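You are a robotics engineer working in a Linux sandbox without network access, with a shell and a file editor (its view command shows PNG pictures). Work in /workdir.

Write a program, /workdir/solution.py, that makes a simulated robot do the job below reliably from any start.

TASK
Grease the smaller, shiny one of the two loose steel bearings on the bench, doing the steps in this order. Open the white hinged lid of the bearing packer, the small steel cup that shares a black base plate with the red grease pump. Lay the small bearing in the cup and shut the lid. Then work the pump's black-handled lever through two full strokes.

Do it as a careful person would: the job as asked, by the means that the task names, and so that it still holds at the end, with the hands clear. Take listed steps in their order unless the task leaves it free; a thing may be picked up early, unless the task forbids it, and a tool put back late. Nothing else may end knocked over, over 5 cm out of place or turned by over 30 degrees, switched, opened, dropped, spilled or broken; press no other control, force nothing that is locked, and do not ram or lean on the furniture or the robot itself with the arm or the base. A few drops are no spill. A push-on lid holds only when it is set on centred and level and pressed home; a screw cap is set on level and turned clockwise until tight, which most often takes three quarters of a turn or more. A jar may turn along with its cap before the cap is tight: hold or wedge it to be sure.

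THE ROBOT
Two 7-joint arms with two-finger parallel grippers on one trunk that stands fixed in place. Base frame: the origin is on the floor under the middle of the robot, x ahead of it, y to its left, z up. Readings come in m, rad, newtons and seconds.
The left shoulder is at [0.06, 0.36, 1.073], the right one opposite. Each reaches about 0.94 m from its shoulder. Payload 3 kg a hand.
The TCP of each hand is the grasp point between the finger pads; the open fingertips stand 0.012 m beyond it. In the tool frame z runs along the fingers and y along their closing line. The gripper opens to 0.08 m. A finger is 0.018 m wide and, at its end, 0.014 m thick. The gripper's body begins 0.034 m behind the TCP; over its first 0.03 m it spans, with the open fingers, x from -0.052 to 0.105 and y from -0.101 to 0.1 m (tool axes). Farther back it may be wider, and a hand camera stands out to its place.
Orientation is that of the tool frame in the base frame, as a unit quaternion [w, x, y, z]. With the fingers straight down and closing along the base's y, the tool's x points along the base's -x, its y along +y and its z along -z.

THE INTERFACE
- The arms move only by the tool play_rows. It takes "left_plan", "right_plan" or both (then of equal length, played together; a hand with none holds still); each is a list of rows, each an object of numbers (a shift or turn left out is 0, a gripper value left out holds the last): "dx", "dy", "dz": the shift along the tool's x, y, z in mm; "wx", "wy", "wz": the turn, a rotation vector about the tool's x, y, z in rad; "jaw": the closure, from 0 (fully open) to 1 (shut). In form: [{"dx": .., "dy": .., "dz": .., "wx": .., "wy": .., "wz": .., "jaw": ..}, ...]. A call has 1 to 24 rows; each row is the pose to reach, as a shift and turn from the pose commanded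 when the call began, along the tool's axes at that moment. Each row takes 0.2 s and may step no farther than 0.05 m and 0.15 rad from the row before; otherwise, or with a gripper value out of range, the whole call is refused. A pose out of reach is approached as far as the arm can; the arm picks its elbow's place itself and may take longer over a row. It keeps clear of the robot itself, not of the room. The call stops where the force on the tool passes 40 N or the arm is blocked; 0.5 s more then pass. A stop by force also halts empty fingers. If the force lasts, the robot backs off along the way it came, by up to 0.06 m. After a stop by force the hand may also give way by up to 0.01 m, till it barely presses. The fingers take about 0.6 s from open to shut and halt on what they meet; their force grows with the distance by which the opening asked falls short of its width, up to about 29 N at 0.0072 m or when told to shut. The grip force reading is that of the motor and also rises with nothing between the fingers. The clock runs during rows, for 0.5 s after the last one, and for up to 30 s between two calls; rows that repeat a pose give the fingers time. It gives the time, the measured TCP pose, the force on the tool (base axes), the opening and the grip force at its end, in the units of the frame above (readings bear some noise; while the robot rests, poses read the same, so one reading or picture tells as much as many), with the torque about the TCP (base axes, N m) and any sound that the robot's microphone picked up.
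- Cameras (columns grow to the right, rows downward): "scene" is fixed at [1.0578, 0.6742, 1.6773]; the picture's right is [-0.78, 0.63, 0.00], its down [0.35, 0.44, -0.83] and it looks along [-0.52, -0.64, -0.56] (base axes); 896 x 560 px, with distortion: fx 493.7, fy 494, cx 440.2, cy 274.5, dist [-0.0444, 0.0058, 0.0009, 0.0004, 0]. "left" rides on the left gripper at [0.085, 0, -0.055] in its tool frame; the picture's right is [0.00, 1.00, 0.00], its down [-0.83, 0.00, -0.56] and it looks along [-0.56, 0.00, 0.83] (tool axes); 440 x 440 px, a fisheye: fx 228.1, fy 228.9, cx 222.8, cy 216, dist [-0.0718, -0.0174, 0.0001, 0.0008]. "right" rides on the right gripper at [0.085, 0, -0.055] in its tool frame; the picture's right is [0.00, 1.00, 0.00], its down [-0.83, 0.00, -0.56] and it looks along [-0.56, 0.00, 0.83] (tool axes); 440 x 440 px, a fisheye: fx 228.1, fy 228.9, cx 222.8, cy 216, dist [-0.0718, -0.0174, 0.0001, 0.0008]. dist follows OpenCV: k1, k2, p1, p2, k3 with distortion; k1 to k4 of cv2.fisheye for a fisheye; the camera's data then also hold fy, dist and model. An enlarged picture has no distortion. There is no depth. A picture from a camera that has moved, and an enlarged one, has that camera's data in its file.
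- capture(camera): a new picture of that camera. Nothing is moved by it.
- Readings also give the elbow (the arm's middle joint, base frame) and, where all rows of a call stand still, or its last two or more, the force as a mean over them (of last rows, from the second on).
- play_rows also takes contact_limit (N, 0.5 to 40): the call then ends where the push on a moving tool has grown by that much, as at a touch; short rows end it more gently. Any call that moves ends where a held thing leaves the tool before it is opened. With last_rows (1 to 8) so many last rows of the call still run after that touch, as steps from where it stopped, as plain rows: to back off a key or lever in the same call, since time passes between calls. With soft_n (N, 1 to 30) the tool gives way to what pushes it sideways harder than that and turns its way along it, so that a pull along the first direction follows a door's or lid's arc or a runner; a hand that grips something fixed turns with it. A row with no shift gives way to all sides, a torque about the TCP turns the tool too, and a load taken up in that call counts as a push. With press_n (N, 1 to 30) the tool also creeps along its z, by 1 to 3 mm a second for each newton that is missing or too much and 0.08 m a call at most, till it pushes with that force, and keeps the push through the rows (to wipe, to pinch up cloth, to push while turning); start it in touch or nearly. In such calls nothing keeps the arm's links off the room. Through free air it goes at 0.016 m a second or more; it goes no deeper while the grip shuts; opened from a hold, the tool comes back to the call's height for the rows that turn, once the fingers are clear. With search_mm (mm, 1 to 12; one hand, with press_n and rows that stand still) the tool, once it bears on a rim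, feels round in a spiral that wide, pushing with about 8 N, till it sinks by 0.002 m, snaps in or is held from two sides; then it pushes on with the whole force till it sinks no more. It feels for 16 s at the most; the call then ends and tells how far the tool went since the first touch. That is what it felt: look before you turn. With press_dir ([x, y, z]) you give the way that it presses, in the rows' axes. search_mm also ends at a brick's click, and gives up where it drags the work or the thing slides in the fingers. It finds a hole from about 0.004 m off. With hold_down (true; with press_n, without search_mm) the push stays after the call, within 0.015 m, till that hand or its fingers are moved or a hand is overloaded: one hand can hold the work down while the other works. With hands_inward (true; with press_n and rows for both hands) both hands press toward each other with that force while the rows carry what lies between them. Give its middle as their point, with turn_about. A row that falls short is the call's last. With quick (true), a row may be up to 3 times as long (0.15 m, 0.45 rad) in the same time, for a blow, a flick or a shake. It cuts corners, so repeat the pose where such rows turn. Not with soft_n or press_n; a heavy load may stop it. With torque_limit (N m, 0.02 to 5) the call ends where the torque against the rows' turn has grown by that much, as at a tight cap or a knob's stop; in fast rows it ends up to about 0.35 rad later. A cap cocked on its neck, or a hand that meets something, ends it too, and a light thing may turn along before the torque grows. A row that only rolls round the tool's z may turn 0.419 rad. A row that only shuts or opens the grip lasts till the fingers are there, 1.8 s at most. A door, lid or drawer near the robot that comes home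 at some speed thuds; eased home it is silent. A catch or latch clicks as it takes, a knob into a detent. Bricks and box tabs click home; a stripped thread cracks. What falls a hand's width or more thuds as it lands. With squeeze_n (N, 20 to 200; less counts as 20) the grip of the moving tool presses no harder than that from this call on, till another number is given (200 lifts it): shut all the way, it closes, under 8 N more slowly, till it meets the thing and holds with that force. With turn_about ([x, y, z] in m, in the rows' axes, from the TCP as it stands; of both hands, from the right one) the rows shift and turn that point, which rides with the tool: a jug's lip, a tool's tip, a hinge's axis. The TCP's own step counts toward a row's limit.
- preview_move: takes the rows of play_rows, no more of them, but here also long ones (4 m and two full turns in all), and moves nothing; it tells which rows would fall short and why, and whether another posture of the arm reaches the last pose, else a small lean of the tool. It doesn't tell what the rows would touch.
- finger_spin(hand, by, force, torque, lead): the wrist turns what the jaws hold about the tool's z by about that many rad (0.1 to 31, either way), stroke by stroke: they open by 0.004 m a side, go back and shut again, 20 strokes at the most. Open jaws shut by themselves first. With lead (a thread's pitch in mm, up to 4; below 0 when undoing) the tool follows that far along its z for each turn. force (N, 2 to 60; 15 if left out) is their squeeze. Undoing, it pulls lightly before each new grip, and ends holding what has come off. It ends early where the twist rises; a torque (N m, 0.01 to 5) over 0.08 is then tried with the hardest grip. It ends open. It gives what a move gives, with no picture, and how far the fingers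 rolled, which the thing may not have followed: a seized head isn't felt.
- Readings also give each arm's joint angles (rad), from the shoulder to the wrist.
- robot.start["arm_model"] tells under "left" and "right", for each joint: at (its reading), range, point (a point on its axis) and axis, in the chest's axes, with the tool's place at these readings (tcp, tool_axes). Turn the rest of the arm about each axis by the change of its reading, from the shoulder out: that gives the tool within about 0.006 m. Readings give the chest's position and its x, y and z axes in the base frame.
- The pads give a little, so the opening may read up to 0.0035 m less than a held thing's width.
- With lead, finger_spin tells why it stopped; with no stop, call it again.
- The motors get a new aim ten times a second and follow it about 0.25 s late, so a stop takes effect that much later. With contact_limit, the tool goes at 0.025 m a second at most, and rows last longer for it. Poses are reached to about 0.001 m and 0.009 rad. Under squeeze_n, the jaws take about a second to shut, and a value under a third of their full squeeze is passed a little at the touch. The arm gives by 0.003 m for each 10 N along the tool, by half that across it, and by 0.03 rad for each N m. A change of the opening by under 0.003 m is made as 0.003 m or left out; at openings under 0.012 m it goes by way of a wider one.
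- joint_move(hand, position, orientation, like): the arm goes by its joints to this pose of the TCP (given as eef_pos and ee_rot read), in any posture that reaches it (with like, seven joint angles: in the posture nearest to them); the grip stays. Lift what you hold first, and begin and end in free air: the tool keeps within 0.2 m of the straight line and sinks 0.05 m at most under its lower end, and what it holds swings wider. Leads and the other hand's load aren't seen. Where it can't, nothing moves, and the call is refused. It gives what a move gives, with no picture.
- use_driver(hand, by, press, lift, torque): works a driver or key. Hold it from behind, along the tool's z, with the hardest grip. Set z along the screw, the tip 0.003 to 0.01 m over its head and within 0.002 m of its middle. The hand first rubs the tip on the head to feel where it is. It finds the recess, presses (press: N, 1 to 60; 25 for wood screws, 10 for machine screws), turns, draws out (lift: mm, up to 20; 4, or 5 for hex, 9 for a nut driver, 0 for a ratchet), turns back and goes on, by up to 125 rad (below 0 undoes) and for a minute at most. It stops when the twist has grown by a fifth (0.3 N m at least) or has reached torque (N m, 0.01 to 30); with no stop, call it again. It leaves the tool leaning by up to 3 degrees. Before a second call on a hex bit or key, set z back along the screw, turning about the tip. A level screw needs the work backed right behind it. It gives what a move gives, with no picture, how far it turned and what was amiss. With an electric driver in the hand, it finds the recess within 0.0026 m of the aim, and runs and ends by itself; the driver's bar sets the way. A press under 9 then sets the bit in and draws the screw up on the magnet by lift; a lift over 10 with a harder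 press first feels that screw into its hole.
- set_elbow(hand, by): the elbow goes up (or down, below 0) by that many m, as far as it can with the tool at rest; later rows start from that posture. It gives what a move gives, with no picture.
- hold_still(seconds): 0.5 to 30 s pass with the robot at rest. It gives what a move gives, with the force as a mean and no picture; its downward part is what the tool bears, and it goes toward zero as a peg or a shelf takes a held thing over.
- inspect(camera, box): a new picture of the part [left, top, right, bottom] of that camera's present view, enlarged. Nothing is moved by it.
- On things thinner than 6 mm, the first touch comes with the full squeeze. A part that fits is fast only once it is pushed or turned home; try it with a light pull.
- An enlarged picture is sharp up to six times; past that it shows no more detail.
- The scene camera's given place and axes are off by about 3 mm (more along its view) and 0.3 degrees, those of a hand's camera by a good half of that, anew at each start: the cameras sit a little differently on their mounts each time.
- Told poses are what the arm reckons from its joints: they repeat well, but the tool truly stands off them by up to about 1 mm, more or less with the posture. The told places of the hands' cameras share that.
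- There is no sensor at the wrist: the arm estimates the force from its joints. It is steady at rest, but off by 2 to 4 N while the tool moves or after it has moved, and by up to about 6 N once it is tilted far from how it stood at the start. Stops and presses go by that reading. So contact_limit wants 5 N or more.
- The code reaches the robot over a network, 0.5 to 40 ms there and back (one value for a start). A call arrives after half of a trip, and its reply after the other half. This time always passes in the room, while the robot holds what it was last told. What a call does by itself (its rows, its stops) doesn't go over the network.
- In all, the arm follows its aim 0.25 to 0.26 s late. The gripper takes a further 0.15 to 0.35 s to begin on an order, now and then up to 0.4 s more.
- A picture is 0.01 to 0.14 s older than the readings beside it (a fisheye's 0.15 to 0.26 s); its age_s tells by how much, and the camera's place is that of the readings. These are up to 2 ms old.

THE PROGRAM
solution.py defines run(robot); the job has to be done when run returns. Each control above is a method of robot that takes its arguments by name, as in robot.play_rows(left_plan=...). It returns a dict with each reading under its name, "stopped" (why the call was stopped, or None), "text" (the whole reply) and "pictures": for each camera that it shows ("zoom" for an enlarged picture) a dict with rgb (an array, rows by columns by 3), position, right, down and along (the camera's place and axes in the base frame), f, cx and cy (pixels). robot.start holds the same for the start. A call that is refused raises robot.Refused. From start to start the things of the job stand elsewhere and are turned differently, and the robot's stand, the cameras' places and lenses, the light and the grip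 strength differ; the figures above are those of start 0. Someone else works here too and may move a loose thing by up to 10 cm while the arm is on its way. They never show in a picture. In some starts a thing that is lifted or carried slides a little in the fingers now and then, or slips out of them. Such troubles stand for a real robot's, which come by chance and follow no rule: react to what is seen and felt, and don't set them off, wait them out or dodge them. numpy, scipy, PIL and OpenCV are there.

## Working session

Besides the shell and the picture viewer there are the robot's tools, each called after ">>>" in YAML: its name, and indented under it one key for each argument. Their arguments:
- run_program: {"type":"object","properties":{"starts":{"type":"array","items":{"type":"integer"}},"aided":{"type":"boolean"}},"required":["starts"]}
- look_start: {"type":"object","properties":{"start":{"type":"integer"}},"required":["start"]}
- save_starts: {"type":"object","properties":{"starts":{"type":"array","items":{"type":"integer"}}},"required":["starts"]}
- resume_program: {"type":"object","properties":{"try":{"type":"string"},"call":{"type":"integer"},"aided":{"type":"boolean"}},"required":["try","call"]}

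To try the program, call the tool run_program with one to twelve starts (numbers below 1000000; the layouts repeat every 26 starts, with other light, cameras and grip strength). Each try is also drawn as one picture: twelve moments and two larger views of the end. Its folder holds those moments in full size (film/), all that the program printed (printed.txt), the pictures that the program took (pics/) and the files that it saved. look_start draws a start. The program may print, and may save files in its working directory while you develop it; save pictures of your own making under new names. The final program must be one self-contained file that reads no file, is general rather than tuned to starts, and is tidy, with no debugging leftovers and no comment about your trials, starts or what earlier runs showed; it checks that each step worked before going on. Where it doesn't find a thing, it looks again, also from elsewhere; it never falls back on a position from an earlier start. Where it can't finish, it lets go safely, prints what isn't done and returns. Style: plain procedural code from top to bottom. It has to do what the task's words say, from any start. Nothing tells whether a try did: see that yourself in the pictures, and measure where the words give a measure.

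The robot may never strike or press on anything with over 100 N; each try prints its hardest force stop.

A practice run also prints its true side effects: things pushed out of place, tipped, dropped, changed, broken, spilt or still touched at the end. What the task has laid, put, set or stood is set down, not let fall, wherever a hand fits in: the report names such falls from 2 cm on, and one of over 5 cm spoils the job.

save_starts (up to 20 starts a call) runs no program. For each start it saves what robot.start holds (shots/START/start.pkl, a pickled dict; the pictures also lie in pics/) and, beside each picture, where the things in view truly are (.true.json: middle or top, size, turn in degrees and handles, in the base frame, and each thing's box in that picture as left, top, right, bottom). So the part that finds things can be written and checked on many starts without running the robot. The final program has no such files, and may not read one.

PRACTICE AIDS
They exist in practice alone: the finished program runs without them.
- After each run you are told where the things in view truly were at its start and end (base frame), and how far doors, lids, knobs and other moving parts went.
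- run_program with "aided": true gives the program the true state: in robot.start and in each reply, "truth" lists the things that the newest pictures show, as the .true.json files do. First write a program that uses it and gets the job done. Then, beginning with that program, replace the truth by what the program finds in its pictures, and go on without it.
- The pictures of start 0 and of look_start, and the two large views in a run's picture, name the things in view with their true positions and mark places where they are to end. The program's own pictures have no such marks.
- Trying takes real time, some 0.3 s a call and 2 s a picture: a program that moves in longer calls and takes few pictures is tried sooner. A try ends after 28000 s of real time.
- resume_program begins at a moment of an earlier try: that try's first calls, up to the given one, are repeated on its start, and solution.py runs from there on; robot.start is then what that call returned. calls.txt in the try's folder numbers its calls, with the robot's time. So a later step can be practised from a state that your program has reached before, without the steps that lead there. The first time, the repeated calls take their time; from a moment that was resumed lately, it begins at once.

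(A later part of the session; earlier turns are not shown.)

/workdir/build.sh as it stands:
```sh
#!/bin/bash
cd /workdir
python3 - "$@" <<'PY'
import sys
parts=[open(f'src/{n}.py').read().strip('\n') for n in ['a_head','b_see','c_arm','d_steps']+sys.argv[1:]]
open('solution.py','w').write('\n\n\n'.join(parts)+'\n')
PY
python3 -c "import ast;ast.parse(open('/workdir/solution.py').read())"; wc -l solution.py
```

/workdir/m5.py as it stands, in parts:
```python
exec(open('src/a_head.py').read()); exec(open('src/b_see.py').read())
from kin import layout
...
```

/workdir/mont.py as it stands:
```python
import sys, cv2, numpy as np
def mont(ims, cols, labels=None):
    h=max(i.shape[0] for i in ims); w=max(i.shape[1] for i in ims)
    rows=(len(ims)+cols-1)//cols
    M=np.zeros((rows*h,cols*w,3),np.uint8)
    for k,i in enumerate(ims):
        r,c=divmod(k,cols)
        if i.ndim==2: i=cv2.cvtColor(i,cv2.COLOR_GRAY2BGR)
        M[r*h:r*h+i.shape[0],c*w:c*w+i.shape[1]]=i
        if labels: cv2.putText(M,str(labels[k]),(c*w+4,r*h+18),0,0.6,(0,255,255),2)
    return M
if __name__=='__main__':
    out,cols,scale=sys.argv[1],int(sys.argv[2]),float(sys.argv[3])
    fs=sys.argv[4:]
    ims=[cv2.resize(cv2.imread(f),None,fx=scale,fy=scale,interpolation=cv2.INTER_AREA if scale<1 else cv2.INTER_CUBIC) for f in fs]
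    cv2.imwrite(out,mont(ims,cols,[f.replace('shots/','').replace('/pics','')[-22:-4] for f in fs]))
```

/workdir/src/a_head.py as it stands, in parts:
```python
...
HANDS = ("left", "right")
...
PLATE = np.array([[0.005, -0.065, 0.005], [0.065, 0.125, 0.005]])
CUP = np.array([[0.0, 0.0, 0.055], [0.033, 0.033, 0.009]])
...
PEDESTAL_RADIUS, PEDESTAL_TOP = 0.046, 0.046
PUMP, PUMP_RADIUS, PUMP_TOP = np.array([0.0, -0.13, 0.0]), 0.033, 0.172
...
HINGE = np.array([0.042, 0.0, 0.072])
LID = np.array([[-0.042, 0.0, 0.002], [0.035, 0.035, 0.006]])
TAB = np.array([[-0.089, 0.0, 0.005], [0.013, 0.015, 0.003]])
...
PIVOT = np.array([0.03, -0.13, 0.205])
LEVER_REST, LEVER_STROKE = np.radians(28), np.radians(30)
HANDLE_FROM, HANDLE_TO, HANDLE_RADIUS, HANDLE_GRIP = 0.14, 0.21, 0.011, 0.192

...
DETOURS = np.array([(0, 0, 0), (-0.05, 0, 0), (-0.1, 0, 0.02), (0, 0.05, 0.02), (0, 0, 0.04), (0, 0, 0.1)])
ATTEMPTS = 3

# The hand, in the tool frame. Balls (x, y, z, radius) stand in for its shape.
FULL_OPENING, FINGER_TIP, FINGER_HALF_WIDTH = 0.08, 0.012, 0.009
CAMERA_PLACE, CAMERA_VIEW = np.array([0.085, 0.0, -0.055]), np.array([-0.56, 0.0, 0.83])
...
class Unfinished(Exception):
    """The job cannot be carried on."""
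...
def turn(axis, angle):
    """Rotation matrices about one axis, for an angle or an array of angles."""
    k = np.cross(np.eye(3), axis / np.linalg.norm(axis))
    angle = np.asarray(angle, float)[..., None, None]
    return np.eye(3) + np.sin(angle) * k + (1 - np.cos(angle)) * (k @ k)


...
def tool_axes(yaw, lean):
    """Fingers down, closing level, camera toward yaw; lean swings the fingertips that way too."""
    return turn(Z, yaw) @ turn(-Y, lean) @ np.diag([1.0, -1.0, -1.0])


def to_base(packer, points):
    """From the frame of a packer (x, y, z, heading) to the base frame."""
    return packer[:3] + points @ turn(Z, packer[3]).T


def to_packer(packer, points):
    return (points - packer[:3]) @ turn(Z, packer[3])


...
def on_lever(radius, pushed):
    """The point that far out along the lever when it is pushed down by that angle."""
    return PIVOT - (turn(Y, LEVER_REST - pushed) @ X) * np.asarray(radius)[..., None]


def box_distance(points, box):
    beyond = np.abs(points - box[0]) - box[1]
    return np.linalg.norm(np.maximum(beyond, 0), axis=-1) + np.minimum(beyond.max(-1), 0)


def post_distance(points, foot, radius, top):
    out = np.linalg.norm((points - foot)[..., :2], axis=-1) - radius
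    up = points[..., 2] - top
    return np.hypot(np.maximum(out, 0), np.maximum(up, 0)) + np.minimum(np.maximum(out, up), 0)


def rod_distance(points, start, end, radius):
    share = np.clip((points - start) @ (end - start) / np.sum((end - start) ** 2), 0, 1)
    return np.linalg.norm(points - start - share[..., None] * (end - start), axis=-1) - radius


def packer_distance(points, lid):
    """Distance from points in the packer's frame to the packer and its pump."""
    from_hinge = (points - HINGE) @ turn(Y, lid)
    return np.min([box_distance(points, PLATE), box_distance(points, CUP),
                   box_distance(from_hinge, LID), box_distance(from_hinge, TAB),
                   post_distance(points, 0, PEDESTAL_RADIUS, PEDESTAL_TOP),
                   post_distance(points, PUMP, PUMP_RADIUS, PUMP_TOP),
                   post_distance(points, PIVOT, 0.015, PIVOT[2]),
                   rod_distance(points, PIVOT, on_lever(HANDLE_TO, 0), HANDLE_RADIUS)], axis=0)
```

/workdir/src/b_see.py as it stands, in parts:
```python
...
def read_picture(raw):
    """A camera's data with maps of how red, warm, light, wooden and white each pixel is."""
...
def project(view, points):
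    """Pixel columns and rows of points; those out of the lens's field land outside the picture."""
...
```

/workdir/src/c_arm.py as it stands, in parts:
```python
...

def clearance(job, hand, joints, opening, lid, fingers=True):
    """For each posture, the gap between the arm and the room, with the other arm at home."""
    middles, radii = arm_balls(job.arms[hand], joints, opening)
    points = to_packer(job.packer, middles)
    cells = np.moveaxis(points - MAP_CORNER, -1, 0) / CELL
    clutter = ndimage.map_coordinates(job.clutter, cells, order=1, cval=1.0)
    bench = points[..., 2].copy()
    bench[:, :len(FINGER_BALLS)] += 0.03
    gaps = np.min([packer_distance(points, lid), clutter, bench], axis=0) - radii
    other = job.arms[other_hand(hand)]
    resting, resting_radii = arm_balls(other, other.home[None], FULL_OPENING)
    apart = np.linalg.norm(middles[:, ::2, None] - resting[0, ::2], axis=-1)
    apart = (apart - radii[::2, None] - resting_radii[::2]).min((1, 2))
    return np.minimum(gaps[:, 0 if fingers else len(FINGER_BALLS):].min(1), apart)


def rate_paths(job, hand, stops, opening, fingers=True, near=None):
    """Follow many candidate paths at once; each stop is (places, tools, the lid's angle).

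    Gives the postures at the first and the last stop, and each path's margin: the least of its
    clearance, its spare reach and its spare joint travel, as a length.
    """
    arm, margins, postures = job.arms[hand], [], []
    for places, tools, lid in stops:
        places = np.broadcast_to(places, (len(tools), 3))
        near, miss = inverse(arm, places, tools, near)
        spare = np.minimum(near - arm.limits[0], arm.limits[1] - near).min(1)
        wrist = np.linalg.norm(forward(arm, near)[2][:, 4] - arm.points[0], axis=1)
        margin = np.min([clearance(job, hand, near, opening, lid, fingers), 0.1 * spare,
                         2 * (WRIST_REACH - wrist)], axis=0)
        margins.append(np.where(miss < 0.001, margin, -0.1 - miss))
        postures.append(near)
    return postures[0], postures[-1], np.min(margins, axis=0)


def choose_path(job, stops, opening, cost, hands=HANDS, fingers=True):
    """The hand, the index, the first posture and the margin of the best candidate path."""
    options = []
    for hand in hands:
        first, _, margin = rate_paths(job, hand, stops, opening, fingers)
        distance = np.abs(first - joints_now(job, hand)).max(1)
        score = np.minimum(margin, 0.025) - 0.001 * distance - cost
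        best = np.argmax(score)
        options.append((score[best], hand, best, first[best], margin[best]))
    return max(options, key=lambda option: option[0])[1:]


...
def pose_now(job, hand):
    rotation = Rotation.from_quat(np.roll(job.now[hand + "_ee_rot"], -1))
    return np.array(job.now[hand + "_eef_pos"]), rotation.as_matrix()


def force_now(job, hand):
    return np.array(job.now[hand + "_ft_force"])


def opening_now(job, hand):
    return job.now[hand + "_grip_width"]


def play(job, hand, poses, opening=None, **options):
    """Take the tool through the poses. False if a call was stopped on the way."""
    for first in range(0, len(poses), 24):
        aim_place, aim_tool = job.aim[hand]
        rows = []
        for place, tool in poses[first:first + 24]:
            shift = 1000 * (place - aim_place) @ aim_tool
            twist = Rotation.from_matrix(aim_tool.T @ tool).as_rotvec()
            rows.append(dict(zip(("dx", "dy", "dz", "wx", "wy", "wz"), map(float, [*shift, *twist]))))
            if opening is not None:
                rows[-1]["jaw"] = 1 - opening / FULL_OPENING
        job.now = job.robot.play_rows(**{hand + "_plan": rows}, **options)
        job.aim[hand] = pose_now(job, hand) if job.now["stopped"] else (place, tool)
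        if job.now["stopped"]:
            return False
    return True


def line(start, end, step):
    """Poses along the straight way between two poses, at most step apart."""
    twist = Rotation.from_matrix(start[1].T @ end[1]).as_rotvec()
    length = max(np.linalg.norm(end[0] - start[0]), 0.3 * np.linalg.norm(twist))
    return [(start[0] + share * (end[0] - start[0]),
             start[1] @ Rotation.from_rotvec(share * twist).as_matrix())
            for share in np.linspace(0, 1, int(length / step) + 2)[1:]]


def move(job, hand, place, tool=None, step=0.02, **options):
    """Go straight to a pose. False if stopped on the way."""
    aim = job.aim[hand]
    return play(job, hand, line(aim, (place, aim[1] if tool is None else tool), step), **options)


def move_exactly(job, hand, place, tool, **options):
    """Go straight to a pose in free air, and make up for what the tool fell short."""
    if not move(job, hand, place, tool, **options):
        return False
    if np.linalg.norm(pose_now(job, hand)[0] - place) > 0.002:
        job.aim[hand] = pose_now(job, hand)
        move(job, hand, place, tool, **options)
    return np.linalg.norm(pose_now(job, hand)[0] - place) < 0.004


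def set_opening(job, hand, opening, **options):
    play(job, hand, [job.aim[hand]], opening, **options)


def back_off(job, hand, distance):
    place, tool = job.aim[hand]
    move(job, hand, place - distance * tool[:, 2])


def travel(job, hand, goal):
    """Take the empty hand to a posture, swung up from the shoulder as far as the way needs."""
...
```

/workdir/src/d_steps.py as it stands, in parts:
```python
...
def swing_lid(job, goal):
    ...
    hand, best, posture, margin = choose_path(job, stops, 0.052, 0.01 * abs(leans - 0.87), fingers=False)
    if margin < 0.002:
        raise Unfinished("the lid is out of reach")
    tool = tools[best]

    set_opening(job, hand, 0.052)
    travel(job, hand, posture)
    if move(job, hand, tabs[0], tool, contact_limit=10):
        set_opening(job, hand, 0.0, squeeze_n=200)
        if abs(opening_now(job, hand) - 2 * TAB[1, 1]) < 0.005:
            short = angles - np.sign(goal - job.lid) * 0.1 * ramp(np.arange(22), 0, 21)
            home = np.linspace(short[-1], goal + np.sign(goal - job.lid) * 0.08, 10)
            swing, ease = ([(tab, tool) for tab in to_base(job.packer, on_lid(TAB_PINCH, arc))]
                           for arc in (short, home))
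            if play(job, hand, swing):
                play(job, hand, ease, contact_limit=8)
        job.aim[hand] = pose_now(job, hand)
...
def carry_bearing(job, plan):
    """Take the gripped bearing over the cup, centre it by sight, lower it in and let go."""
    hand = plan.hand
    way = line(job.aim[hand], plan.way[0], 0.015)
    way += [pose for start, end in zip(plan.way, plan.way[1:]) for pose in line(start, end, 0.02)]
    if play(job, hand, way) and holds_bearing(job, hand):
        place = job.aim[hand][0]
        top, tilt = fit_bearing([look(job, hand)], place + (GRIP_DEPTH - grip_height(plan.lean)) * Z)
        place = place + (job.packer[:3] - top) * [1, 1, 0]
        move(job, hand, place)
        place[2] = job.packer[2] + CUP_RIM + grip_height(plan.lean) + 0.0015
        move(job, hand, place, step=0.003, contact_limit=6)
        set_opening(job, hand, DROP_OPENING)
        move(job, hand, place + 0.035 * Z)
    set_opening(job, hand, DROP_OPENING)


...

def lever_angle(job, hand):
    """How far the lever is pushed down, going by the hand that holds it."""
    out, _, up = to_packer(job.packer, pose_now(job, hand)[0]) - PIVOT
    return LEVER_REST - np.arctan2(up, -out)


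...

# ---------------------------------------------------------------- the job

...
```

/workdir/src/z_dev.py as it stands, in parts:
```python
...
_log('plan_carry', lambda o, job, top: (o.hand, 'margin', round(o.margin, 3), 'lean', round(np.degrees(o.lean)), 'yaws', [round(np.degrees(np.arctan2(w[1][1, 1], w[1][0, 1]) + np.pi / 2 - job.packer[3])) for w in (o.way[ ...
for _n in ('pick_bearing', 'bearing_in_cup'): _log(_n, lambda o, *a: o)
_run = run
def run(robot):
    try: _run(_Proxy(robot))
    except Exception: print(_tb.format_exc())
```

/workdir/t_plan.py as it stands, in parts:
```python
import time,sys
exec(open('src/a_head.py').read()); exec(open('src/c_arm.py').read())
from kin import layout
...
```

View /workdir/runs/009_start0/film.png

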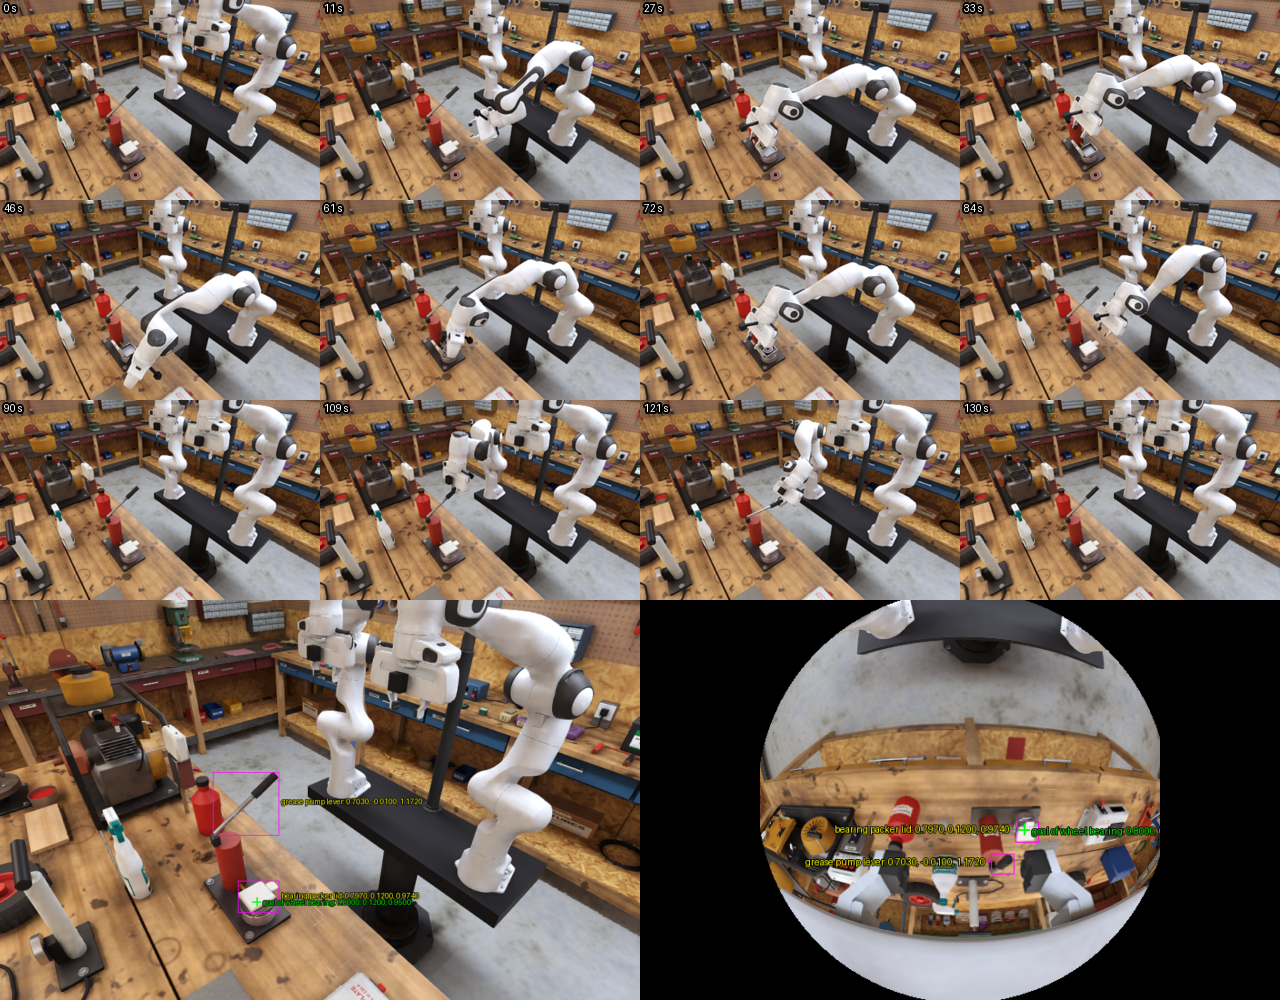

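```bash
cd /workdir; cat > src/x1.py <<'EOF'
def _run(robot):
    job = SimpleNamespace(robot=robot, now=robot.start, packer=np.array([0.799,0.1183,0.902,0]), lid=0.0); _JOB.append(job)
    job.aim = {hand: pose_now(job, hand) for hand in HANDS}
    hand='right'
    tool=tool_axes(np.pi, np.radians(-10))
    def held(pushed, depth=0.023):
        t=turn(Y,-pushed)@tool
        return to_base(job.packer,on_lever(0.185,pushed))+depth*t[:,2], t
    for lean in (10,28):
        tool=tool_axes(np.pi, np.radians(-lean))
        move(job,hand,*held(0,-0.04))
        move(job,hand,*held(0,0.008))
        for d in (0.012,0.016,0.019,0.022,0.025,0.028):
            move(job,hand,*held(0,d)); robot.capture(camera='scene')
        move(job,hand,*held(0,0.021))
        set_opening(job,hand,0.0)
        robot.capture(camera='right')
        pic=robot.capture(camera='scene')['pictures']['scene']; u,v=project(read_picture(pic),held(0)[0])
        robot.inspect(camera='scene',box=[int(u-96),int(v-70),int(u+96),int(v+50)])
        play(job,hand,[held(a) for a in np.radians(np.linspace(0,25,10))])
        for a in range(27,37):
            ok=play(job,hand,[held(np.radians(a))]); robot.capture(camera='scene')
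            if not ok or np.linalg.norm(force_now(job,hand))>30: break
        play(job,hand,[held(x) for x in np.radians(np.linspace(a,0,10))]); robot.capture(camera='scene')
        set_opening(job,hand,0.06)
        move(job,hand,*held(0,-0.04))
EOF
./build.sh z_dev x1
```

```text
913 solution.py
```

>>> resume_program:
  try: "runs/009_start0"
  call: 60
  aided: true

```text
start 0: the program ran to its end; ended at 127 s after 59 calls; force stops 2, the hardest at 42 N; side effects: packer lever is still touched; picture: runs/010_start0/film.png
truly, at the start (base frame, m): bearing packer lid middle [0.797, 0.12, 0.974], turned to -0.0 degrees (shut 0.0, open 105.0); wheel bearing middle [0.836, 0.232, 0.907], turned 126.0 degrees; packer cup top [0.8, 0.12, 0.95], turned -90.0 degrees; grease pump lever middle [0.703, -0.01, 1.172], turned to -0.0 degrees (shut 0.0, open 30.0)
truly, at the end (base frame, m): bearing packer lid middle [0.797, 0.12, 0.974], turned to -0.0 degrees (shut 0.0, open 105.0); wheel bearing middle [0.801, 0.118, 0.957], turned 158.0 degrees; packer cup top [0.8, 0.12, 0.95], turned -90.0 degrees; grease pump lever middle [0.694, -0.01, 1.149], turned to 9.8 degrees (shut 0.0, open 30.0); fuel bottle cap middle [0.74, -0.29, 1.089], turned -90.0 degrees; fuel bottle middle [0.74, -0.29, 0.99], turned -90.0 degrees; spray bottle trigger middle [1.02, -0.133, 1.125], turned to -0.0 degrees (shut 0.0, open 20.0); spray bottle middle [1.02, -0.17, 1.035], turned -90.0 degrees; exhaust fan switch middle [0.71, -0.43, 1.06], turned to -0.0 degrees (shut 0.0, open 50.0)
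truly, parts that move: bearing packer lid turns from 0 (shut) to 105 (open) degrees: -0 at the start, -0 to 105 on the way, -0 at the end; grease pump lever turns from 0 (shut) to 30 (open) degrees: -0 at the start, -0 to 30 on the way, 9.8 at the end; bearing heater switch turns from 0 (shut) to 50 (open) degrees: -0 at the start, -0 to -0 on the way, -0 at the end; plug drawer slides from 0 (shut) to 312 (open) mm: 0 at the start, 0 to 0 on the way, 0 at the end; spray bottle trigger turns from 0 (shut) to 20 (open) degrees: -0 at the start, -0 to -0 on the way, -0 at the end; tire pump handle slides from 0 (shut) to 150 (open) mm: -0 at the start, -0 to -0 on the way, -0 at the end; exhaust fan switch turns from 0 (shut) to 50 (open) degrees: -0 at the start, -0 to -0 on the way, -0 at the end
=0.0602 g=0.0  
  #46 capture scene {'bearing p': -0.0, 'wheel bea': ([0.801, 0.118, 0.957], 0), 'grease pu': 0.2}
  #47 t=120.8 play r n=1 p=[-0.1311 -0.1303  0.285 ] F=[-20.4, -6.7, 18.9] w=0.0602 g=0.0  
  #48 capture scene {'bearing p': -0.0, 'wheel bea': ([0.801, 0.118, 0.957], 0), 'grease pu': 0.4}
  #49 t=121.6 play r n=1 p=[-0.131  -0.1302  0.285 ] F=[-26.1, -7.3, 20.9] w=0.0602 g=0.1  
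  #50 capture scene {'bearing p': -0.0, 'wheel bea': ([0.801, 0.118, 0.957], 0), 'grease pu': 0.4}
  #51 t=122.8 play r n=1 p=[-0.13   -0.13    0.2866] F=[-4.4, -0.5, 3.8] w=0.0602 g=0.0 stopped in row 1 (right hand): the force on the tool passed its limit at 42 N (the readings are from after the stop); the commanded pose is now the measured one stops so far: 1, the hardest at 42 N
  #52 capture scene {'bearing p': -0.0, 'wheel bea': ([0.801, 0.118, 0.957], 0), 'grease pu': -0.0}
  #53 t=123.7 play r n=1 p=[-0.1311 -0.1301  0.2849] F=[-25.6, -9.6, 20.7] w=0.0602 g=0.1  stops so far: 1, the hardest at 42 N
  #54 t=125.0 play r n=1 p=[-0.1315 -0.1272  0.2834] F=[-23.5, -4.8, 19.5] w=0.0204 g=29.2  stops so far: 1, the hardest at 42 N
  #55 capture right {'bearing p': -0.0, 'wheel bea': ([0.801, 0.118, 0.957], 0), 'grease pu': 1.0}
  #56 capture scene {'bearing p': -0.0, 'wheel bea': ([0.801, 0.118, 0.957], 0), 'grease pu': 1.0}
  #58 t=126.8 play r n=10 p=[-0.1419 -0.1274  0.2578] F=[-1.4, -1.3, 8.4] w=0.0204 g=28.8 stopped in row 6 (right hand): the force on the tool passed its limit at 41 N (the readings are from after the stop); the commanded pose is now the measured one stops so far: 2, the hardest at 42 N
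  #59 play_rows REFUSED row 1 steps farther than a row can; nothing moved
Traceback (most recent call last):
  File "solution.py", line 884, in run
    try: _run(_Proxy(robot))
         ~~~~^^^^^^^^^^^^^^^
  File "solution.py", line 909, in _run
    ok=play(job,hand,[held(np.radians(a))]); robot.capture(camera='scene')
  File "solution.py", line 476, in play
    job.now = job.robot.play_rows(**{hand + "_plan": rows}, **options)
              ~~~~~~~~~~~~~~~~~~~^^^^^^^^^^^^^^^^^^^^^^^^^^^^^^^^^^^^^
  File "solution.py", line 845, in call
    try: r = getattr(s._r, name)(**kw)
             ~~~~~~~~~~~~~~~~~~~^^^^^^
Refused: row 1 steps farther than a row can; nothing moved
```

```bash
cd /workdir; head -62 runs/010_start0/printed.txt | sed "s/'bearing p': -0.0, 'wheel bea': (\[0.801, 0.118, 0.957\], 0), //" | cut -c1-170; ls runs/010_start0/pics | grep -E 'right.png|zoom.png'; python3 mont.py view/a.png 2 1 $(ls runs/010_start0/pics/*{right,zoom}.png)
```

```text
  #1 t=92.4 play r n=2 p=[-0.1406 -0.1303  0.3309] F=[-0.4, 0.6, 0.1] w=0.06 g=0.1  
  #2 t=93.5 play r n=3 p=[-0.1327 -0.1308  0.2842] F=[-0.5, 0.5, 0.3] w=0.06 g=0.1  
  #3 t=94.3 play r n=1 p=[-0.1319 -0.1297  0.2802] F=[-0.1, -0.3, 2.5] w=0.06 g=0.0  
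  #4 capture scene {'grease pu': -0.0}
  #5 t=95.1 play r n=1 p=[-0.1318 -0.1297  0.2798] F=[-0.6, 0.8, 6.9] w=0.06 g=0.1  
  #6 capture scene {'grease pu': 0.1}
  #7 t=95.9 play r n=1 p=[-0.1318 -0.1298  0.2762] F=[-0.9, 0.2, 6.6] w=0.06 g=0.1  
  #8 capture scene {'grease pu': 0.9}
  #9 t=96.7 play r n=1 p=[-0.1308 -0.1294  0.2733] F=[0.0, 1.6, 6.9] w=0.06 g=0.1  
  #10 capture scene {'grease pu': 1.5}
  #11 t=97.5 play r n=1 p=[-0.1302 -0.1298  0.2708] F=[-0.1, 0.9, 8.0] w=0.06 g=0.0  
  #12 capture scene {'grease pu': 2.1}
  #13 t=98.3 play r n=1 p=[-0.1288 -0.1298  0.2678] F=[0.0, 0.2, 9.1] w=0.06 g=0.1  
  #14 capture scene {'grease pu': 2.6}
  #15 t=99.1 play r n=1 p=[-0.1287 -0.1305  0.2726] F=[6.8, 2.5, 4.1] w=0.06 g=0.1  
  #16 t=100.4 play r n=1 p=[-0.1299 -0.1275  0.2721] F=[6.7, 8.8, 3.0] w=0.0202 g=29.3  
  #17 capture right {'grease pu': 1.6}
  #18 capture scene {'grease pu': 1.6}
  #20 t=103.1 play r n=10 p=[-0.1439 -0.1274  0.203 ] F=[-1.0, 5.3, 12.9] w=0.0202 g=29.4  
  #21 t=103.9 play r n=1 p=[-0.1438 -0.1274  0.1971] F=[-0.3, 5.6, 14.5] w=0.0204 g=29.1  
  #22 capture scene {'grease pu': 27.0}
  #23 t=104.7 play r n=1 p=[-0.1437 -0.1275  0.1944] F=[-1.3, 4.1, 14.5] w=0.0202 g=29.2  
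  #24 capture scene {'grease pu': 27.9}
  #25 t=105.5 play r n=1 p=[-0.1436 -0.1272  0.1915] F=[-0.3, 4.4, 14.9] w=0.0202 g=29.4  heard: thud
  #26 capture scene {'grease pu': 28.8}
  #27 t=106.3 play r n=1 p=[-0.1432 -0.1273  0.1892] F=[-0.1, 5.1, 15.4] w=0.0202 g=28.5  
  #28 capture scene {'grease pu': 29.7}
  #29 t=107.1 play r n=1 p=[-0.1431 -0.1272  0.1879] F=[-2.4, 2.3, 21.2] w=0.0204 g=28.9  
  #30 capture scene {'grease pu': 30.0}
  #31 t=107.9 play r n=1 p=[-0.1431 -0.1272  0.188 ] F=[0.3, 3.5, 26.5] w=0.0204 g=28.6  
  #32 capture scene {'grease pu': 30.0}
  #33 t=108.7 play r n=1 p=[-0.1429 -0.1272  0.1883] F=[1.0, 3.2, 33.7] w=0.0204 g=28.6  
  #34 capture scene {'grease pu': 30.0}
  #35 t=111.3 play r n=10 p=[-0.1295 -0.1274  0.2729] F=[3.3, 6.2, 5.6] w=0.0204 g=28.8  
  #36 capture scene {'grease pu': 1.6}
  #37 t=113.5 play r n=1 p=[-0.1281 -0.1275  0.2763] F=[4.3, 1.6, 2.7] w=0.0602 g=0.0  
  #38 t=115.0 play r n=4 p=[-0.1412 -0.1301  0.3306] F=[-0.6, 0.1, 0.2] w=0.0602 g=0.0  
  #39 t=116.5 play r n=5 p=[-0.153  -0.13    0.3269] F=[1.1, 1.0, 0.6] w=0.0602 g=0.2  
  #40 t=117.7 play r n=3 p=[-0.1307 -0.1309  0.2861] F=[-2.3, -1.1, 4.2] w=0.0602 g=0.1  
  #41 t=118.4 play r n=1 p=[-0.1305 -0.1307  0.2862] F=[-6.0, -2.7, 8.1] w=0.0602 g=0.1  
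  #42 capture scene {'grease pu': -0.0}
  #43 t=119.2 play r n=1 p=[-0.1304 -0.1306  0.2862] F=[-12.0, -4.1, 13.3] w=0.0602 g=0.0  
  #44 capture scene {'grease pu': -0.0}
  #45 t=120.0 play r n=1 p=[-0.1307 -0.1305  0.2858] F=[-17.7, -6.6, 16.9] w=0.0602 g=0.0  
  #46 capture scene {'grease pu': 0.2}
  #47 t=120.8 play r n=1 p=[-0.1311 -0.1303  0.285 ] F=[-20.4, -6.7, 18.9] w=0.0602 g=0.0  
  #48 capture scene {'grease pu': 0.4}
  #49 t=121.6 play r n=1 p=[-0.131  -0.1302  0.285 ] F=[-26.1, -7.3, 20.9] w=0.0602 g=0.1  
  #50 capture scene {'grease pu': 0.4}
  #51 t=122.8 play r n=1 p=[-0.13   -0.13    0.2866] F=[-4.4, -0.5, 3.8] w=0.0602 g=0.0 stopped in row 1 (right hand): the force on the tool passed its limit at 42 N (the
  #52 capture scene {'grease pu': -0.0}
  #53 t=123.7 play r n=1 p=[-0.1311 -0.1301  0.2849] F=[-25.6, -9.6, 20.7] w=0.0602 g=0.1  stops so far: 1, the hardest at 42 N
  #54 t=125.0 play r n=1 p=[-0.1315 -0.1272  0.2834] F=[-23.5, -4.8, 19.5] w=0.0204 g=29.2  stops so far: 1, the hardest at 42 N
  #55 capture right {'grease pu': 1.0}
  #56 capture scene {'grease pu': 1.0}
  #58 t=126.8 play r n=10 p=[-0.1419 -0.1274  0.2578] F=[-1.4, -1.3, 8.4] w=0.0204 g=28.8 stopped in row 6 (right hand): the force on the tool passed its limit at 41 N (t
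  #59 play_rows REFUSED row 1 steps farther than a row can; nothing moved
Traceback (most recent call last):
  File "solution.py", line 884, in run
    try: _run(_Proxy(robot))
         ~~~~^^^^^^^^^^^^^^^
  File "solution.py", line 909, in _run
092_right.png
094_zoom.png
131_right.png
133_zoom.png
```

View /workdir/view/a.png

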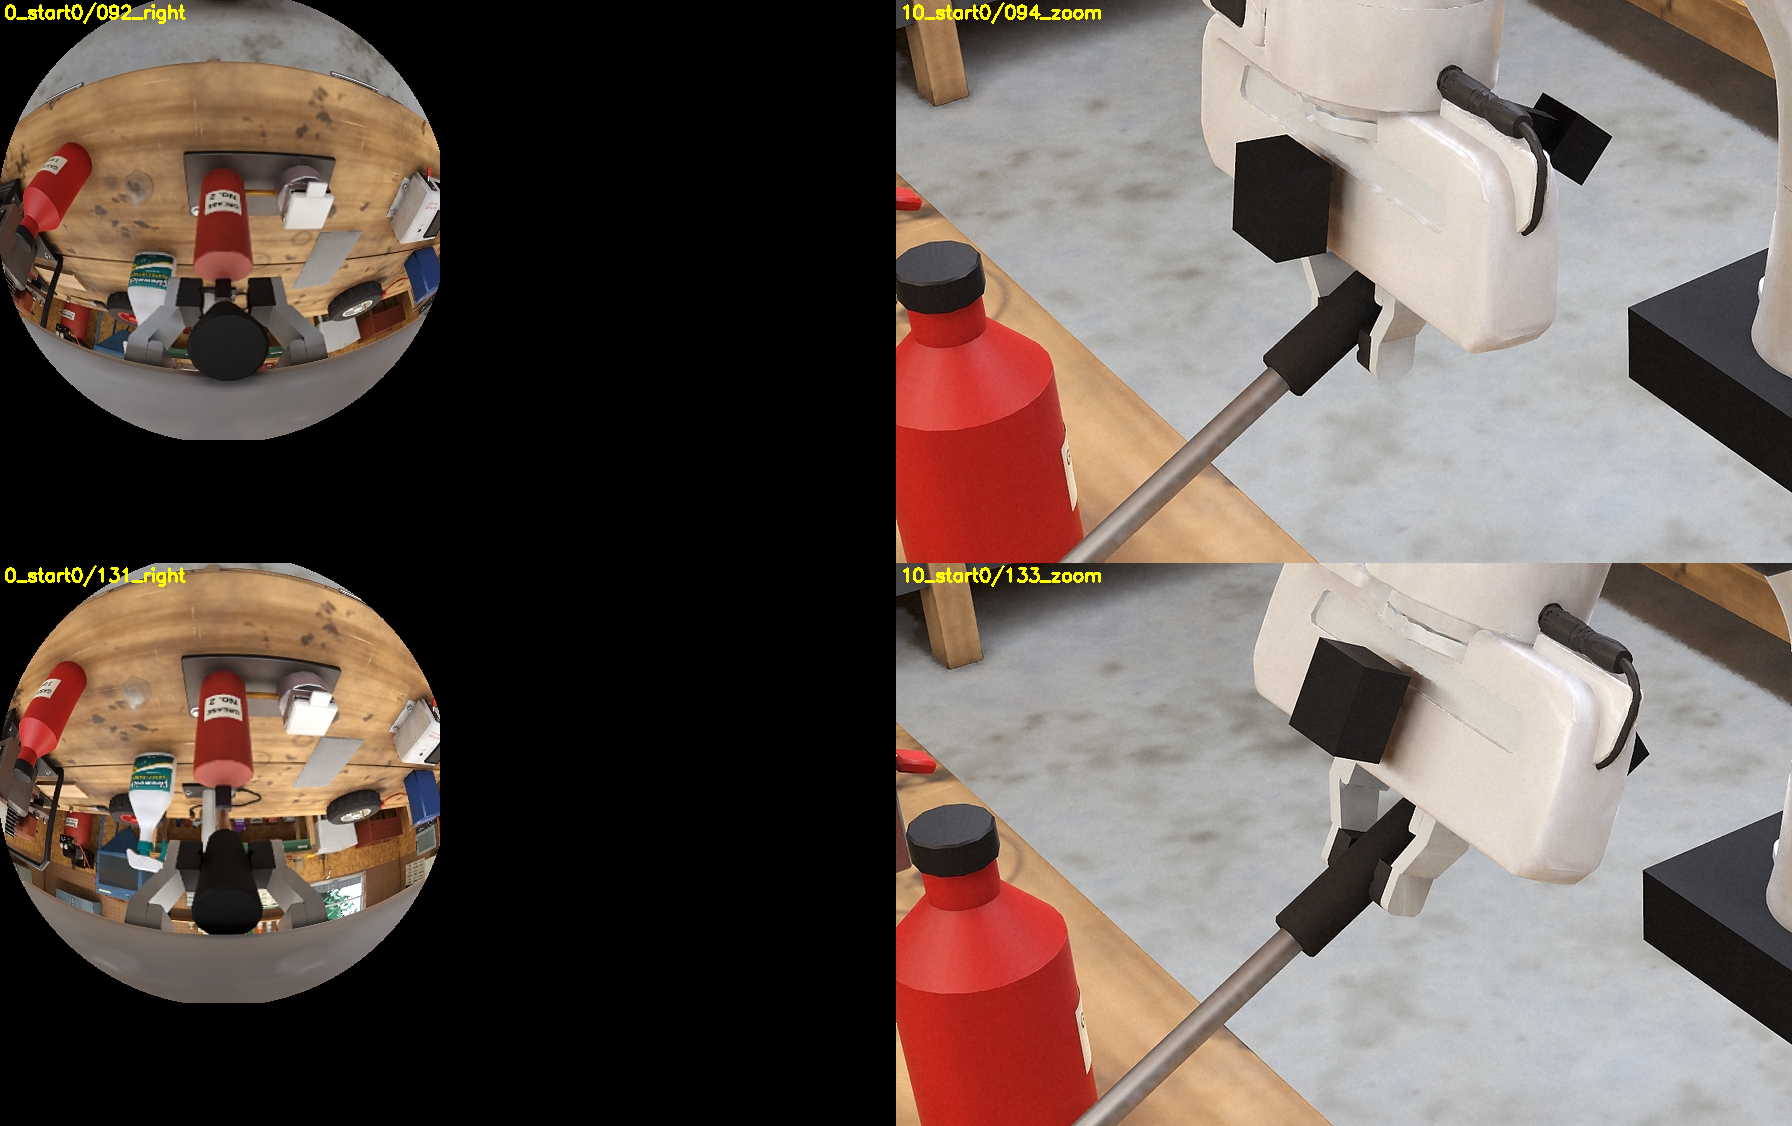

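```bash
cd /workdir; python3 - <<'EOF'
import re
s=open('src/a_head.py').read()
s=s.replace("HANDLE_FROM, HANDLE_TO, HANDLE_RADIUS, HANDLE_GRIP = 0.14, 0.21, 0.011, 0.192","HANDLE_END, HANDLE_RADIUS, HANDLE_GRIP = 0.21, 0.011, 0.185")
s=s.replace("FULL_OPENING, FINGER_TIP, FINGER_HALF_WIDTH = 0.08, 0.012, 0.009","FULL_OPENING, FINGER_TIP, FINGER_HALF_WIDTH, PALM = 0.08, 0.012, 0.009, -0.034")
a=s.index("def packer_distance")
s=s[:a]+'''def packer_distance(points, lid, lever=True):
    """Distance from points in the packer's frame to the packer, its pump and maybe the lever."""
    from_hinge = (points - HINGE) @ turn(Y, lid)
    distances = [box_distance(points, PLATE), box_distance(points, CUP),
                 box_distance(from_hinge, LID), box_distance(from_hinge, TAB),
                 post_distance(points, 0, PEDESTAL_RADIUS, PEDESTAL_TOP),
                 post_distance(points, PUMP, PUMP_RADIUS, PUMP_TOP),
                 post_distance(points, PIVOT, 0.015, PIVOT[2])]
    if lever:
        distances.append(rod_distance(points, PIVOT, on_lever(HANDLE_END, 0), HANDLE_RADIUS))
    return np.min(distances, axis=0)
'''
open('src/a_head.py','w').write(s)

s=open('src/c_arm.py').read()
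s=s.replace("def clearance(job, hand, joints, opening, lid, fingers=True):","def clearance(job, hand, joints, opening, lid, fingers=True, lever=True):")
s=s.replace("packer_distance(points, lid), clutter","packer_distance(points, lid, lever), clutter")
s=s.replace("def rate_paths(job, hand, stops, opening, fingers=True, near=None):","def rate_paths(job, hand, stops, opening, near=None, **parts):")
s=s.replace("clearance(job, hand, near, opening, lid, fingers)","clearance(job, hand, near, opening, lid, **parts)")
s=s.replace("hands=HANDS, fingers=True):","hands=HANDS, **parts):").replace("rate_paths(job, hand, stops, opening, fingers)","rate_paths(job, hand, stops, opening, **parts)")
a=s.index("def play("); b=s.index("def set_opening")
s=s[:a]+'''def line(start, end, step):
    """Poses along the straight way between two poses, at most step apart."""
    twist = Rotation.from_matrix(start[1].T @ end[1]).as_rotvec()
    length = max(np.linalg.norm(end[0] - start[0]), 0.3 * np.linalg.norm(twist))
    return [(start[0] + share * (end[0] - start[0]),
             start[1] @ Rotation.from_rotvec(share * twist).as_matrix())
            for share in np.linspace(0, 1, int(length / step) + 2)[1:]]


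def play(job, hand, way, step=0.02, opening=None, **options):
    """Take the tool through the poses of a way. False if a call was stopped."""
    poses = [pose for start, end in zip([job.aim[hand], *way], way) for pose in line(start, end, step)]
    for first in range(0, len(poses), 24):
        aim_place, aim_tool = job.aim[hand]
        rows = []
        for place, tool in poses[first:first + 24]:
            shift = 1000 * (place - aim_place) @ aim_tool
            twist = Rotation.from_matrix(aim_tool.T @ tool).as_rotvec()
            rows.append(dict(zip(("dx", "dy", "dz", "wx", "wy", "wz"), map(float, [*shift, *twist]))))
            if opening is not None:
                rows[-1]["jaw"] = 1 - opening / FULL_OPENING
        job.now = job.robot.play_rows(**{hand + "_plan": rows}, **options)
        job.aim[hand] = pose_now(job, hand) if job.now["stopped"] else (place, tool)
        if job.now["stopped"]:
            return False
    return True


def move(job, hand, place, tool=None, **options):
    """Go straight to a pose. False if stopped on the way."""
    return play(job, hand, [(place, job.aim[hand][1] if tool is None else tool)], **options)


'''+s[b:]
s=s.replace("play(job, hand, [job.aim[hand]], opening, **options)","play(job, hand, [job.aim[hand]], opening=opening, **options)")
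open('src/c_arm.py','w').write(s)

s=open('src/d_steps.py').read()
s=s.replace('''    way = line(job.aim[hand], plan.way[0], 0.015)
    way += [pose for start, end in zip(plan.way, plan.way[1:]) for pose in line(start, end, 0.02)]
    if play(job, hand, way) and''','''    if play(job, hand, plan.way) and''')
s=s.replace(", squeeze_n=200","")
a=s.index("def lever_angle"); b=s.index("# ---------------------------------------------------------------- the job")
s=s[:a]+'''def handle_pose(packer, yaw, lean, pushed):
    """The pose that pinches the handle with its end against the palm, so that it cannot creep."""
    slant = LEVER_REST + lean * np.cos(yaw)
    depth = -PALM - (HANDLE_END - HANDLE_GRIP) * np.sin(slant) - HANDLE_RADIUS * np.cos(slant) - 0.001
    tool = turn(Y, -pushed) @ tool_axes(yaw, lean)
    place = on_lever(HANDLE_GRIP, pushed) + depth[..., None] * tool[..., 2]
    return to_base(packer, place), turn(Z, packer[3]) @ tool


def lever_angle(job, hand, grip):
    """How far the lever is pushed down, going by the hand that holds it."""
    (out, _, up), (rest_out, _, rest_up) = (
        to_packer(job.packer, place) - PIVOT
        for place in (pose_now(job, hand)[0], handle_pose(job.packer, *grip, 0.0)[0]))
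    return np.arctan2(rest_up, -rest_out) - np.arctan2(up, -out)


def holds_handle(job, hand):
    return HANDLE_RADIUS < opening_now(job, hand) < 2.5 * HANDLE_RADIUS


def stroke(job, hand, grip):
    """Push the lever down until its stop is felt and raise it again. True for a full stroke."""
    def swing(start, end, count):
        angles = np.linspace(start, end, count + 1)[1:]
        return play(job, hand, [handle_pose(job.packer, *grip, pushed) for pushed in angles])

    pushed, nudge = 0.9 * LEVER_STROKE, np.radians(1)
    moving = swing(0.0, pushed, 14)
    deepest = lever_angle(job, hand, grip)
    while moving and deepest < 1.2 * LEVER_STROKE:
        moving = swing(pushed, pushed + nudge, 1)
        pushed += nudge
        moving &= lever_angle(job, hand, grip) - deepest > 0.45 * nudge or deepest < 0.9 * LEVER_STROKE
        deepest = max(deepest, lever_angle(job, hand, grip))
    held = holds_handle(job, hand)
    swing(lever_angle(job, hand, grip), 0.0, 14)
    return held and deepest > 0.93 * LEVER_STROKE and lever_angle(job, hand, grip) < 0.05 * LEVER_STROKE


def work_lever(job):
    """Take the lever by its handle, work it through the strokes and let go."""
    yaws, leans = np.radians(np.mgrid[0:181:180, -10:11:5].reshape(2, -1))
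    places, tools = handle_pose(job.packer, yaws, leans, 0.0)
    stops = [(places - 0.06 * tools[..., 2], tools, 0.0)]
    stops += [(*handle_pose(job.packer, yaws, leans, share * LEVER_STROKE), 0.0) for share in (0, 0.5, 1)]
    strokes = 0
    for _ in range(ATTEMPTS):
        hand, best, posture, margin = choose_path(
            job, stops, HANDLE_OPENING, 0.02 * np.abs(leans * np.cos(yaws) - 0.09), lever=False)
        if margin < 0.0:
            raise Unfinished("the lever is out of reach")
        set_opening(job, hand, HANDLE_OPENING)
        travel(job, hand, posture)
        if move(job, hand, places[best], tools[best], contact_limit=12):
            set_opening(job, hand, 0.0)
            while strokes < STROKES and holds_handle(job, hand) and stroke(job, hand, (yaws[best], leans[best])):
                strokes += 1
            set_opening(job, hand, HANDLE_OPENING)
        back_off(job, hand, 0.06)
        if strokes == STROKES:
            return
    raise Unfinished(f"the lever made only {strokes} full strokes")


'''+s[b:]
open('src/d_steps.py','w').write(s)
s=open('src/a_head.py').read()
s=s.replace("ATTEMPTS = 3","ATTEMPTS, STROKES, HANDLE_OPENING = 3, 2, 0.06")
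open('src/a_head.py','w').write(s)
s=open('src/z_dev.py').read()
s=s.replace("('pick_bearing', 'bearing_in_cup')","('pick_bearing', 'bearing_in_cup', 'stroke')")
s=s.replace("    except Exception: print(_tb.format_exc())","    except Exception: print(_tb.format_exc())\n    print(' ' * 3000)")
open('src/z_dev.py','w').write(s)
EOF
./build.sh z_dev
```

```text
905 solution.py
```

>>> run_program:
  starts: [1,4,12,23]
  aided: true

```text
start 1: the program ran to its end; ended at 55 s after 39 calls; force stops 0; side effects: none; picture: runs/011_start1/film.png
truly, at the start (base frame, m): bearing packer lid middle [0.747, 0.02, 0.974], turned to -0.0 degrees (shut 0.0, open 105.0); wheel bearing middle [0.768, 0.117, 0.907], turned -18.0 degrees; packer cup top [0.75, 0.02, 0.95], turned -90.0 degrees; grease pump lever middle [0.653, -0.11, 1.172], turned to -0.0 degrees (shut 0.0, open 30.0)
truly, at the end (base frame, m): bearing packer lid middle [0.806, 0.02, 1.015], turned to 105.0 degrees (shut 0.0, open 105.0); wheel bearing middle [0.768, 0.117, 0.907], turned -18.0 degrees; packer cup top [0.75, 0.02, 0.95], turned -90.0 degrees; grease pump lever middle [0.653, -0.11, 1.172], turned to -0.0 degrees (shut 0.0, open 30.0)
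truly, parts that move: bearing packer lid turns from 0 (shut) to 105 (open) degrees: -0 at the start, -0 to 105 on the way, 105 at the end; grease pump lever turns from 0 (shut) to 30 (open) degrees: -0 at the start, -0 to -0 on the way, -0 at the end; bearing heater switch turns from 0 (shut) to 50 (open) degrees: -0 at the start, -0 to -0 on the way, -0 at the end; plug drawer slides from 0 (shut) to 312 (open) mm: 0 at the start, 0 to 0 on the way, 0 at the end; spray bottle trigger turns from 0 (shut) to 20 (open) degrees: -0 at the start, -0 to -0 on the way, -0 at the end; tire pump handle slides from 0 (shut) to 150 (open) mm: -0 at the start, -0 to -0 on the way, -0 at the end

start 4: the program ran to its end; ended at 42 s after 26 calls; force stops 0; side effects: none; picture: runs/011_start4/film.png
truly, at the start (base frame, m): bearing packer lid middle [0.747, 0.07, 0.974], turned to -0.0 degrees (shut 0.0, open 105.0); wheel bearing middle [0.851, 0.325, 0.907], turned 85.0 degrees; packer cup top [0.75, 0.07, 0.95], turned -90.0 degrees; grease pump lever middle [0.653, -0.06, 1.172], turned to -0.0 degrees (shut 0.0, open 30.0)
truly, at the end (base frame, m): bearing packer lid middle [0.806, 0.07, 1.015], turned to 105.0 degrees (shut 0.0, open 105.0); wheel bearing middle [0.851, 0.325, 0.907], turned 85.0 degrees; packer cup top [0.75, 0.07, 0.95], turned -90.0 degrees; grease pump lever middle [0.653, -0.06, 1.172], turned to -0.0 degrees (shut 0.0, open 30.0)
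truly, parts that move: bearing packer lid turns from 0 (shut) to 105 (open) degrees: -0 at the start, -0 to 105 on the way, 105 at the end; grease pump lever turns from 0 (shut) to 30 (open) degrees: -0 at the start, -0 to -0 on the way, -0 at the end; plug drawer slides from 0 (shut) to 312 (open) mm: 0 at the start, 0 to 0 on the way, 0 at the end; spray bottle trigger turns from 0 (shut) to 20 (open) degrees: -0 at the start, -0 to -0 on the way, -0 at the end; tire pump handle slides from 0 (shut) to 150 (open) mm: -0 at the start, -0 to -0 on the way, -0 at the end; bearing heater switch turns from 0 (shut) to 50 (open) degrees: -0 at the start, -0 to -0 on the way, -0 at the end

start 12: the program ran to its end; ended at 142 s after 97 calls; force stops 1, the hardest at 40 N; side effects: none; picture: runs/011_start12/film.png
truly, at the start (base frame, m): bearing packer lid middle [0.847, 0.02, 0.974], turned to -0.0 degrees (shut 0.0, open 105.0); wheel bearing middle [0.693, 0.211, 0.907], turned -155.0 degrees; packer cup top [0.85, 0.02, 0.95], turned -90.0 degrees; grease pump lever middle [0.753, -0.11, 1.172], turned to -0.0 degrees (shut 0.0, open 30.0)
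truly, at the end (base frame, m): bearing packer lid middle [0.847, 0.02, 0.974], turned to -0.0 degrees (shut 0.0, open 105.0); packer cup top [0.85, 0.02, 0.95], turned -90.0 degrees; grease pump lever middle [0.753, -0.11, 1.172], turned to -0.0 degrees (shut 0.0, open 30.0)
truly, parts that move: bearing packer lid turns from 0 (shut) to 105 (open) degrees: -0 at the start, -0 to 105 on the way, -0 at the end; grease pump lever turns from 0 (shut) to 30 (open) degrees: -0 at the start, -0 to 30 on the way, -0 at the end; bearing heater switch turns from 0 (shut) to 50 (open) degrees: -0 at the start, -0 to -0 on the way, -0 at the end; plug drawer slides from 0 (shut) to 312 (open) mm: 0 at the start, 0 to 0 on the way, 0 at the end; spray bottle trigger turns from 0 (shut) to 20 (open) degrees: -0 at the start, -0 to -0 on the way, -0 at the end; tire pump handle slides from 0 (shut) to 150 (open) mm: -0 at the start, -0 to -0 on the way, -0 at the end; exhaust fan switch turns from 0 (shut) to 50 (open) degrees: -0 at the start, -0 to -0 on the way, -0 at the end

start 23: the program ran to its end; ended at 14 s after 10 calls; force stops 0; side effects: none; picture: runs/011_start23/film.png
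truly, at the start (base frame, m): bearing packer lid middle [0.684, -0.514, 0.974], turned to -0.0 degrees (shut 0.0, open 105.0); wheel bearing middle [0.771, -0.377, 0.907], turned -171.0 degrees; packer cup top [0.686, -0.516, 0.95], turned -135.0 degrees; grease pump lever middle [0.526, -0.54, 1.172], turned to -0.0 degrees (shut 0.0, open 30.0)
truly, at the end (base frame, m): bearing packer lid middle [0.684, -0.514, 0.974], turned to -0.0 degrees (shut 0.0, open 105.0); wheel bearing middle [0.771, -0.377, 0.907], turned -171.0 degrees; packer cup top [0.686, -0.516, 0.95], turned -135.0 degrees; grease pump lever middle [0.526, -0.54, 1.172], turned to -0.0 degrees (shut 0.0, open 30.0)
truly, parts that move: bearing packer lid turns from 0 (shut) to 105 (open) degrees: -0 at the start, -0 to -0 on the way, -0 at the end; grease pump lever turns from 0 (shut) to 30 (open) degrees: -0 at the start, -0 to -0 on the way, -0 at the end; bearing heater switch turns from 0 (shut) to 50 (open) degrees: -0 at the start, -0 to -0 on the way, -0 at the end; plug drawer slides from 0 (shut) to 312 (open) mm: 0 at the start, 0 to 0 on the way, 0 at the end; spray bottle trigger turns from 0 (shut) to 20 (open) degrees: -0 at the start, -0 to -0 on the way, -0 at the end
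```

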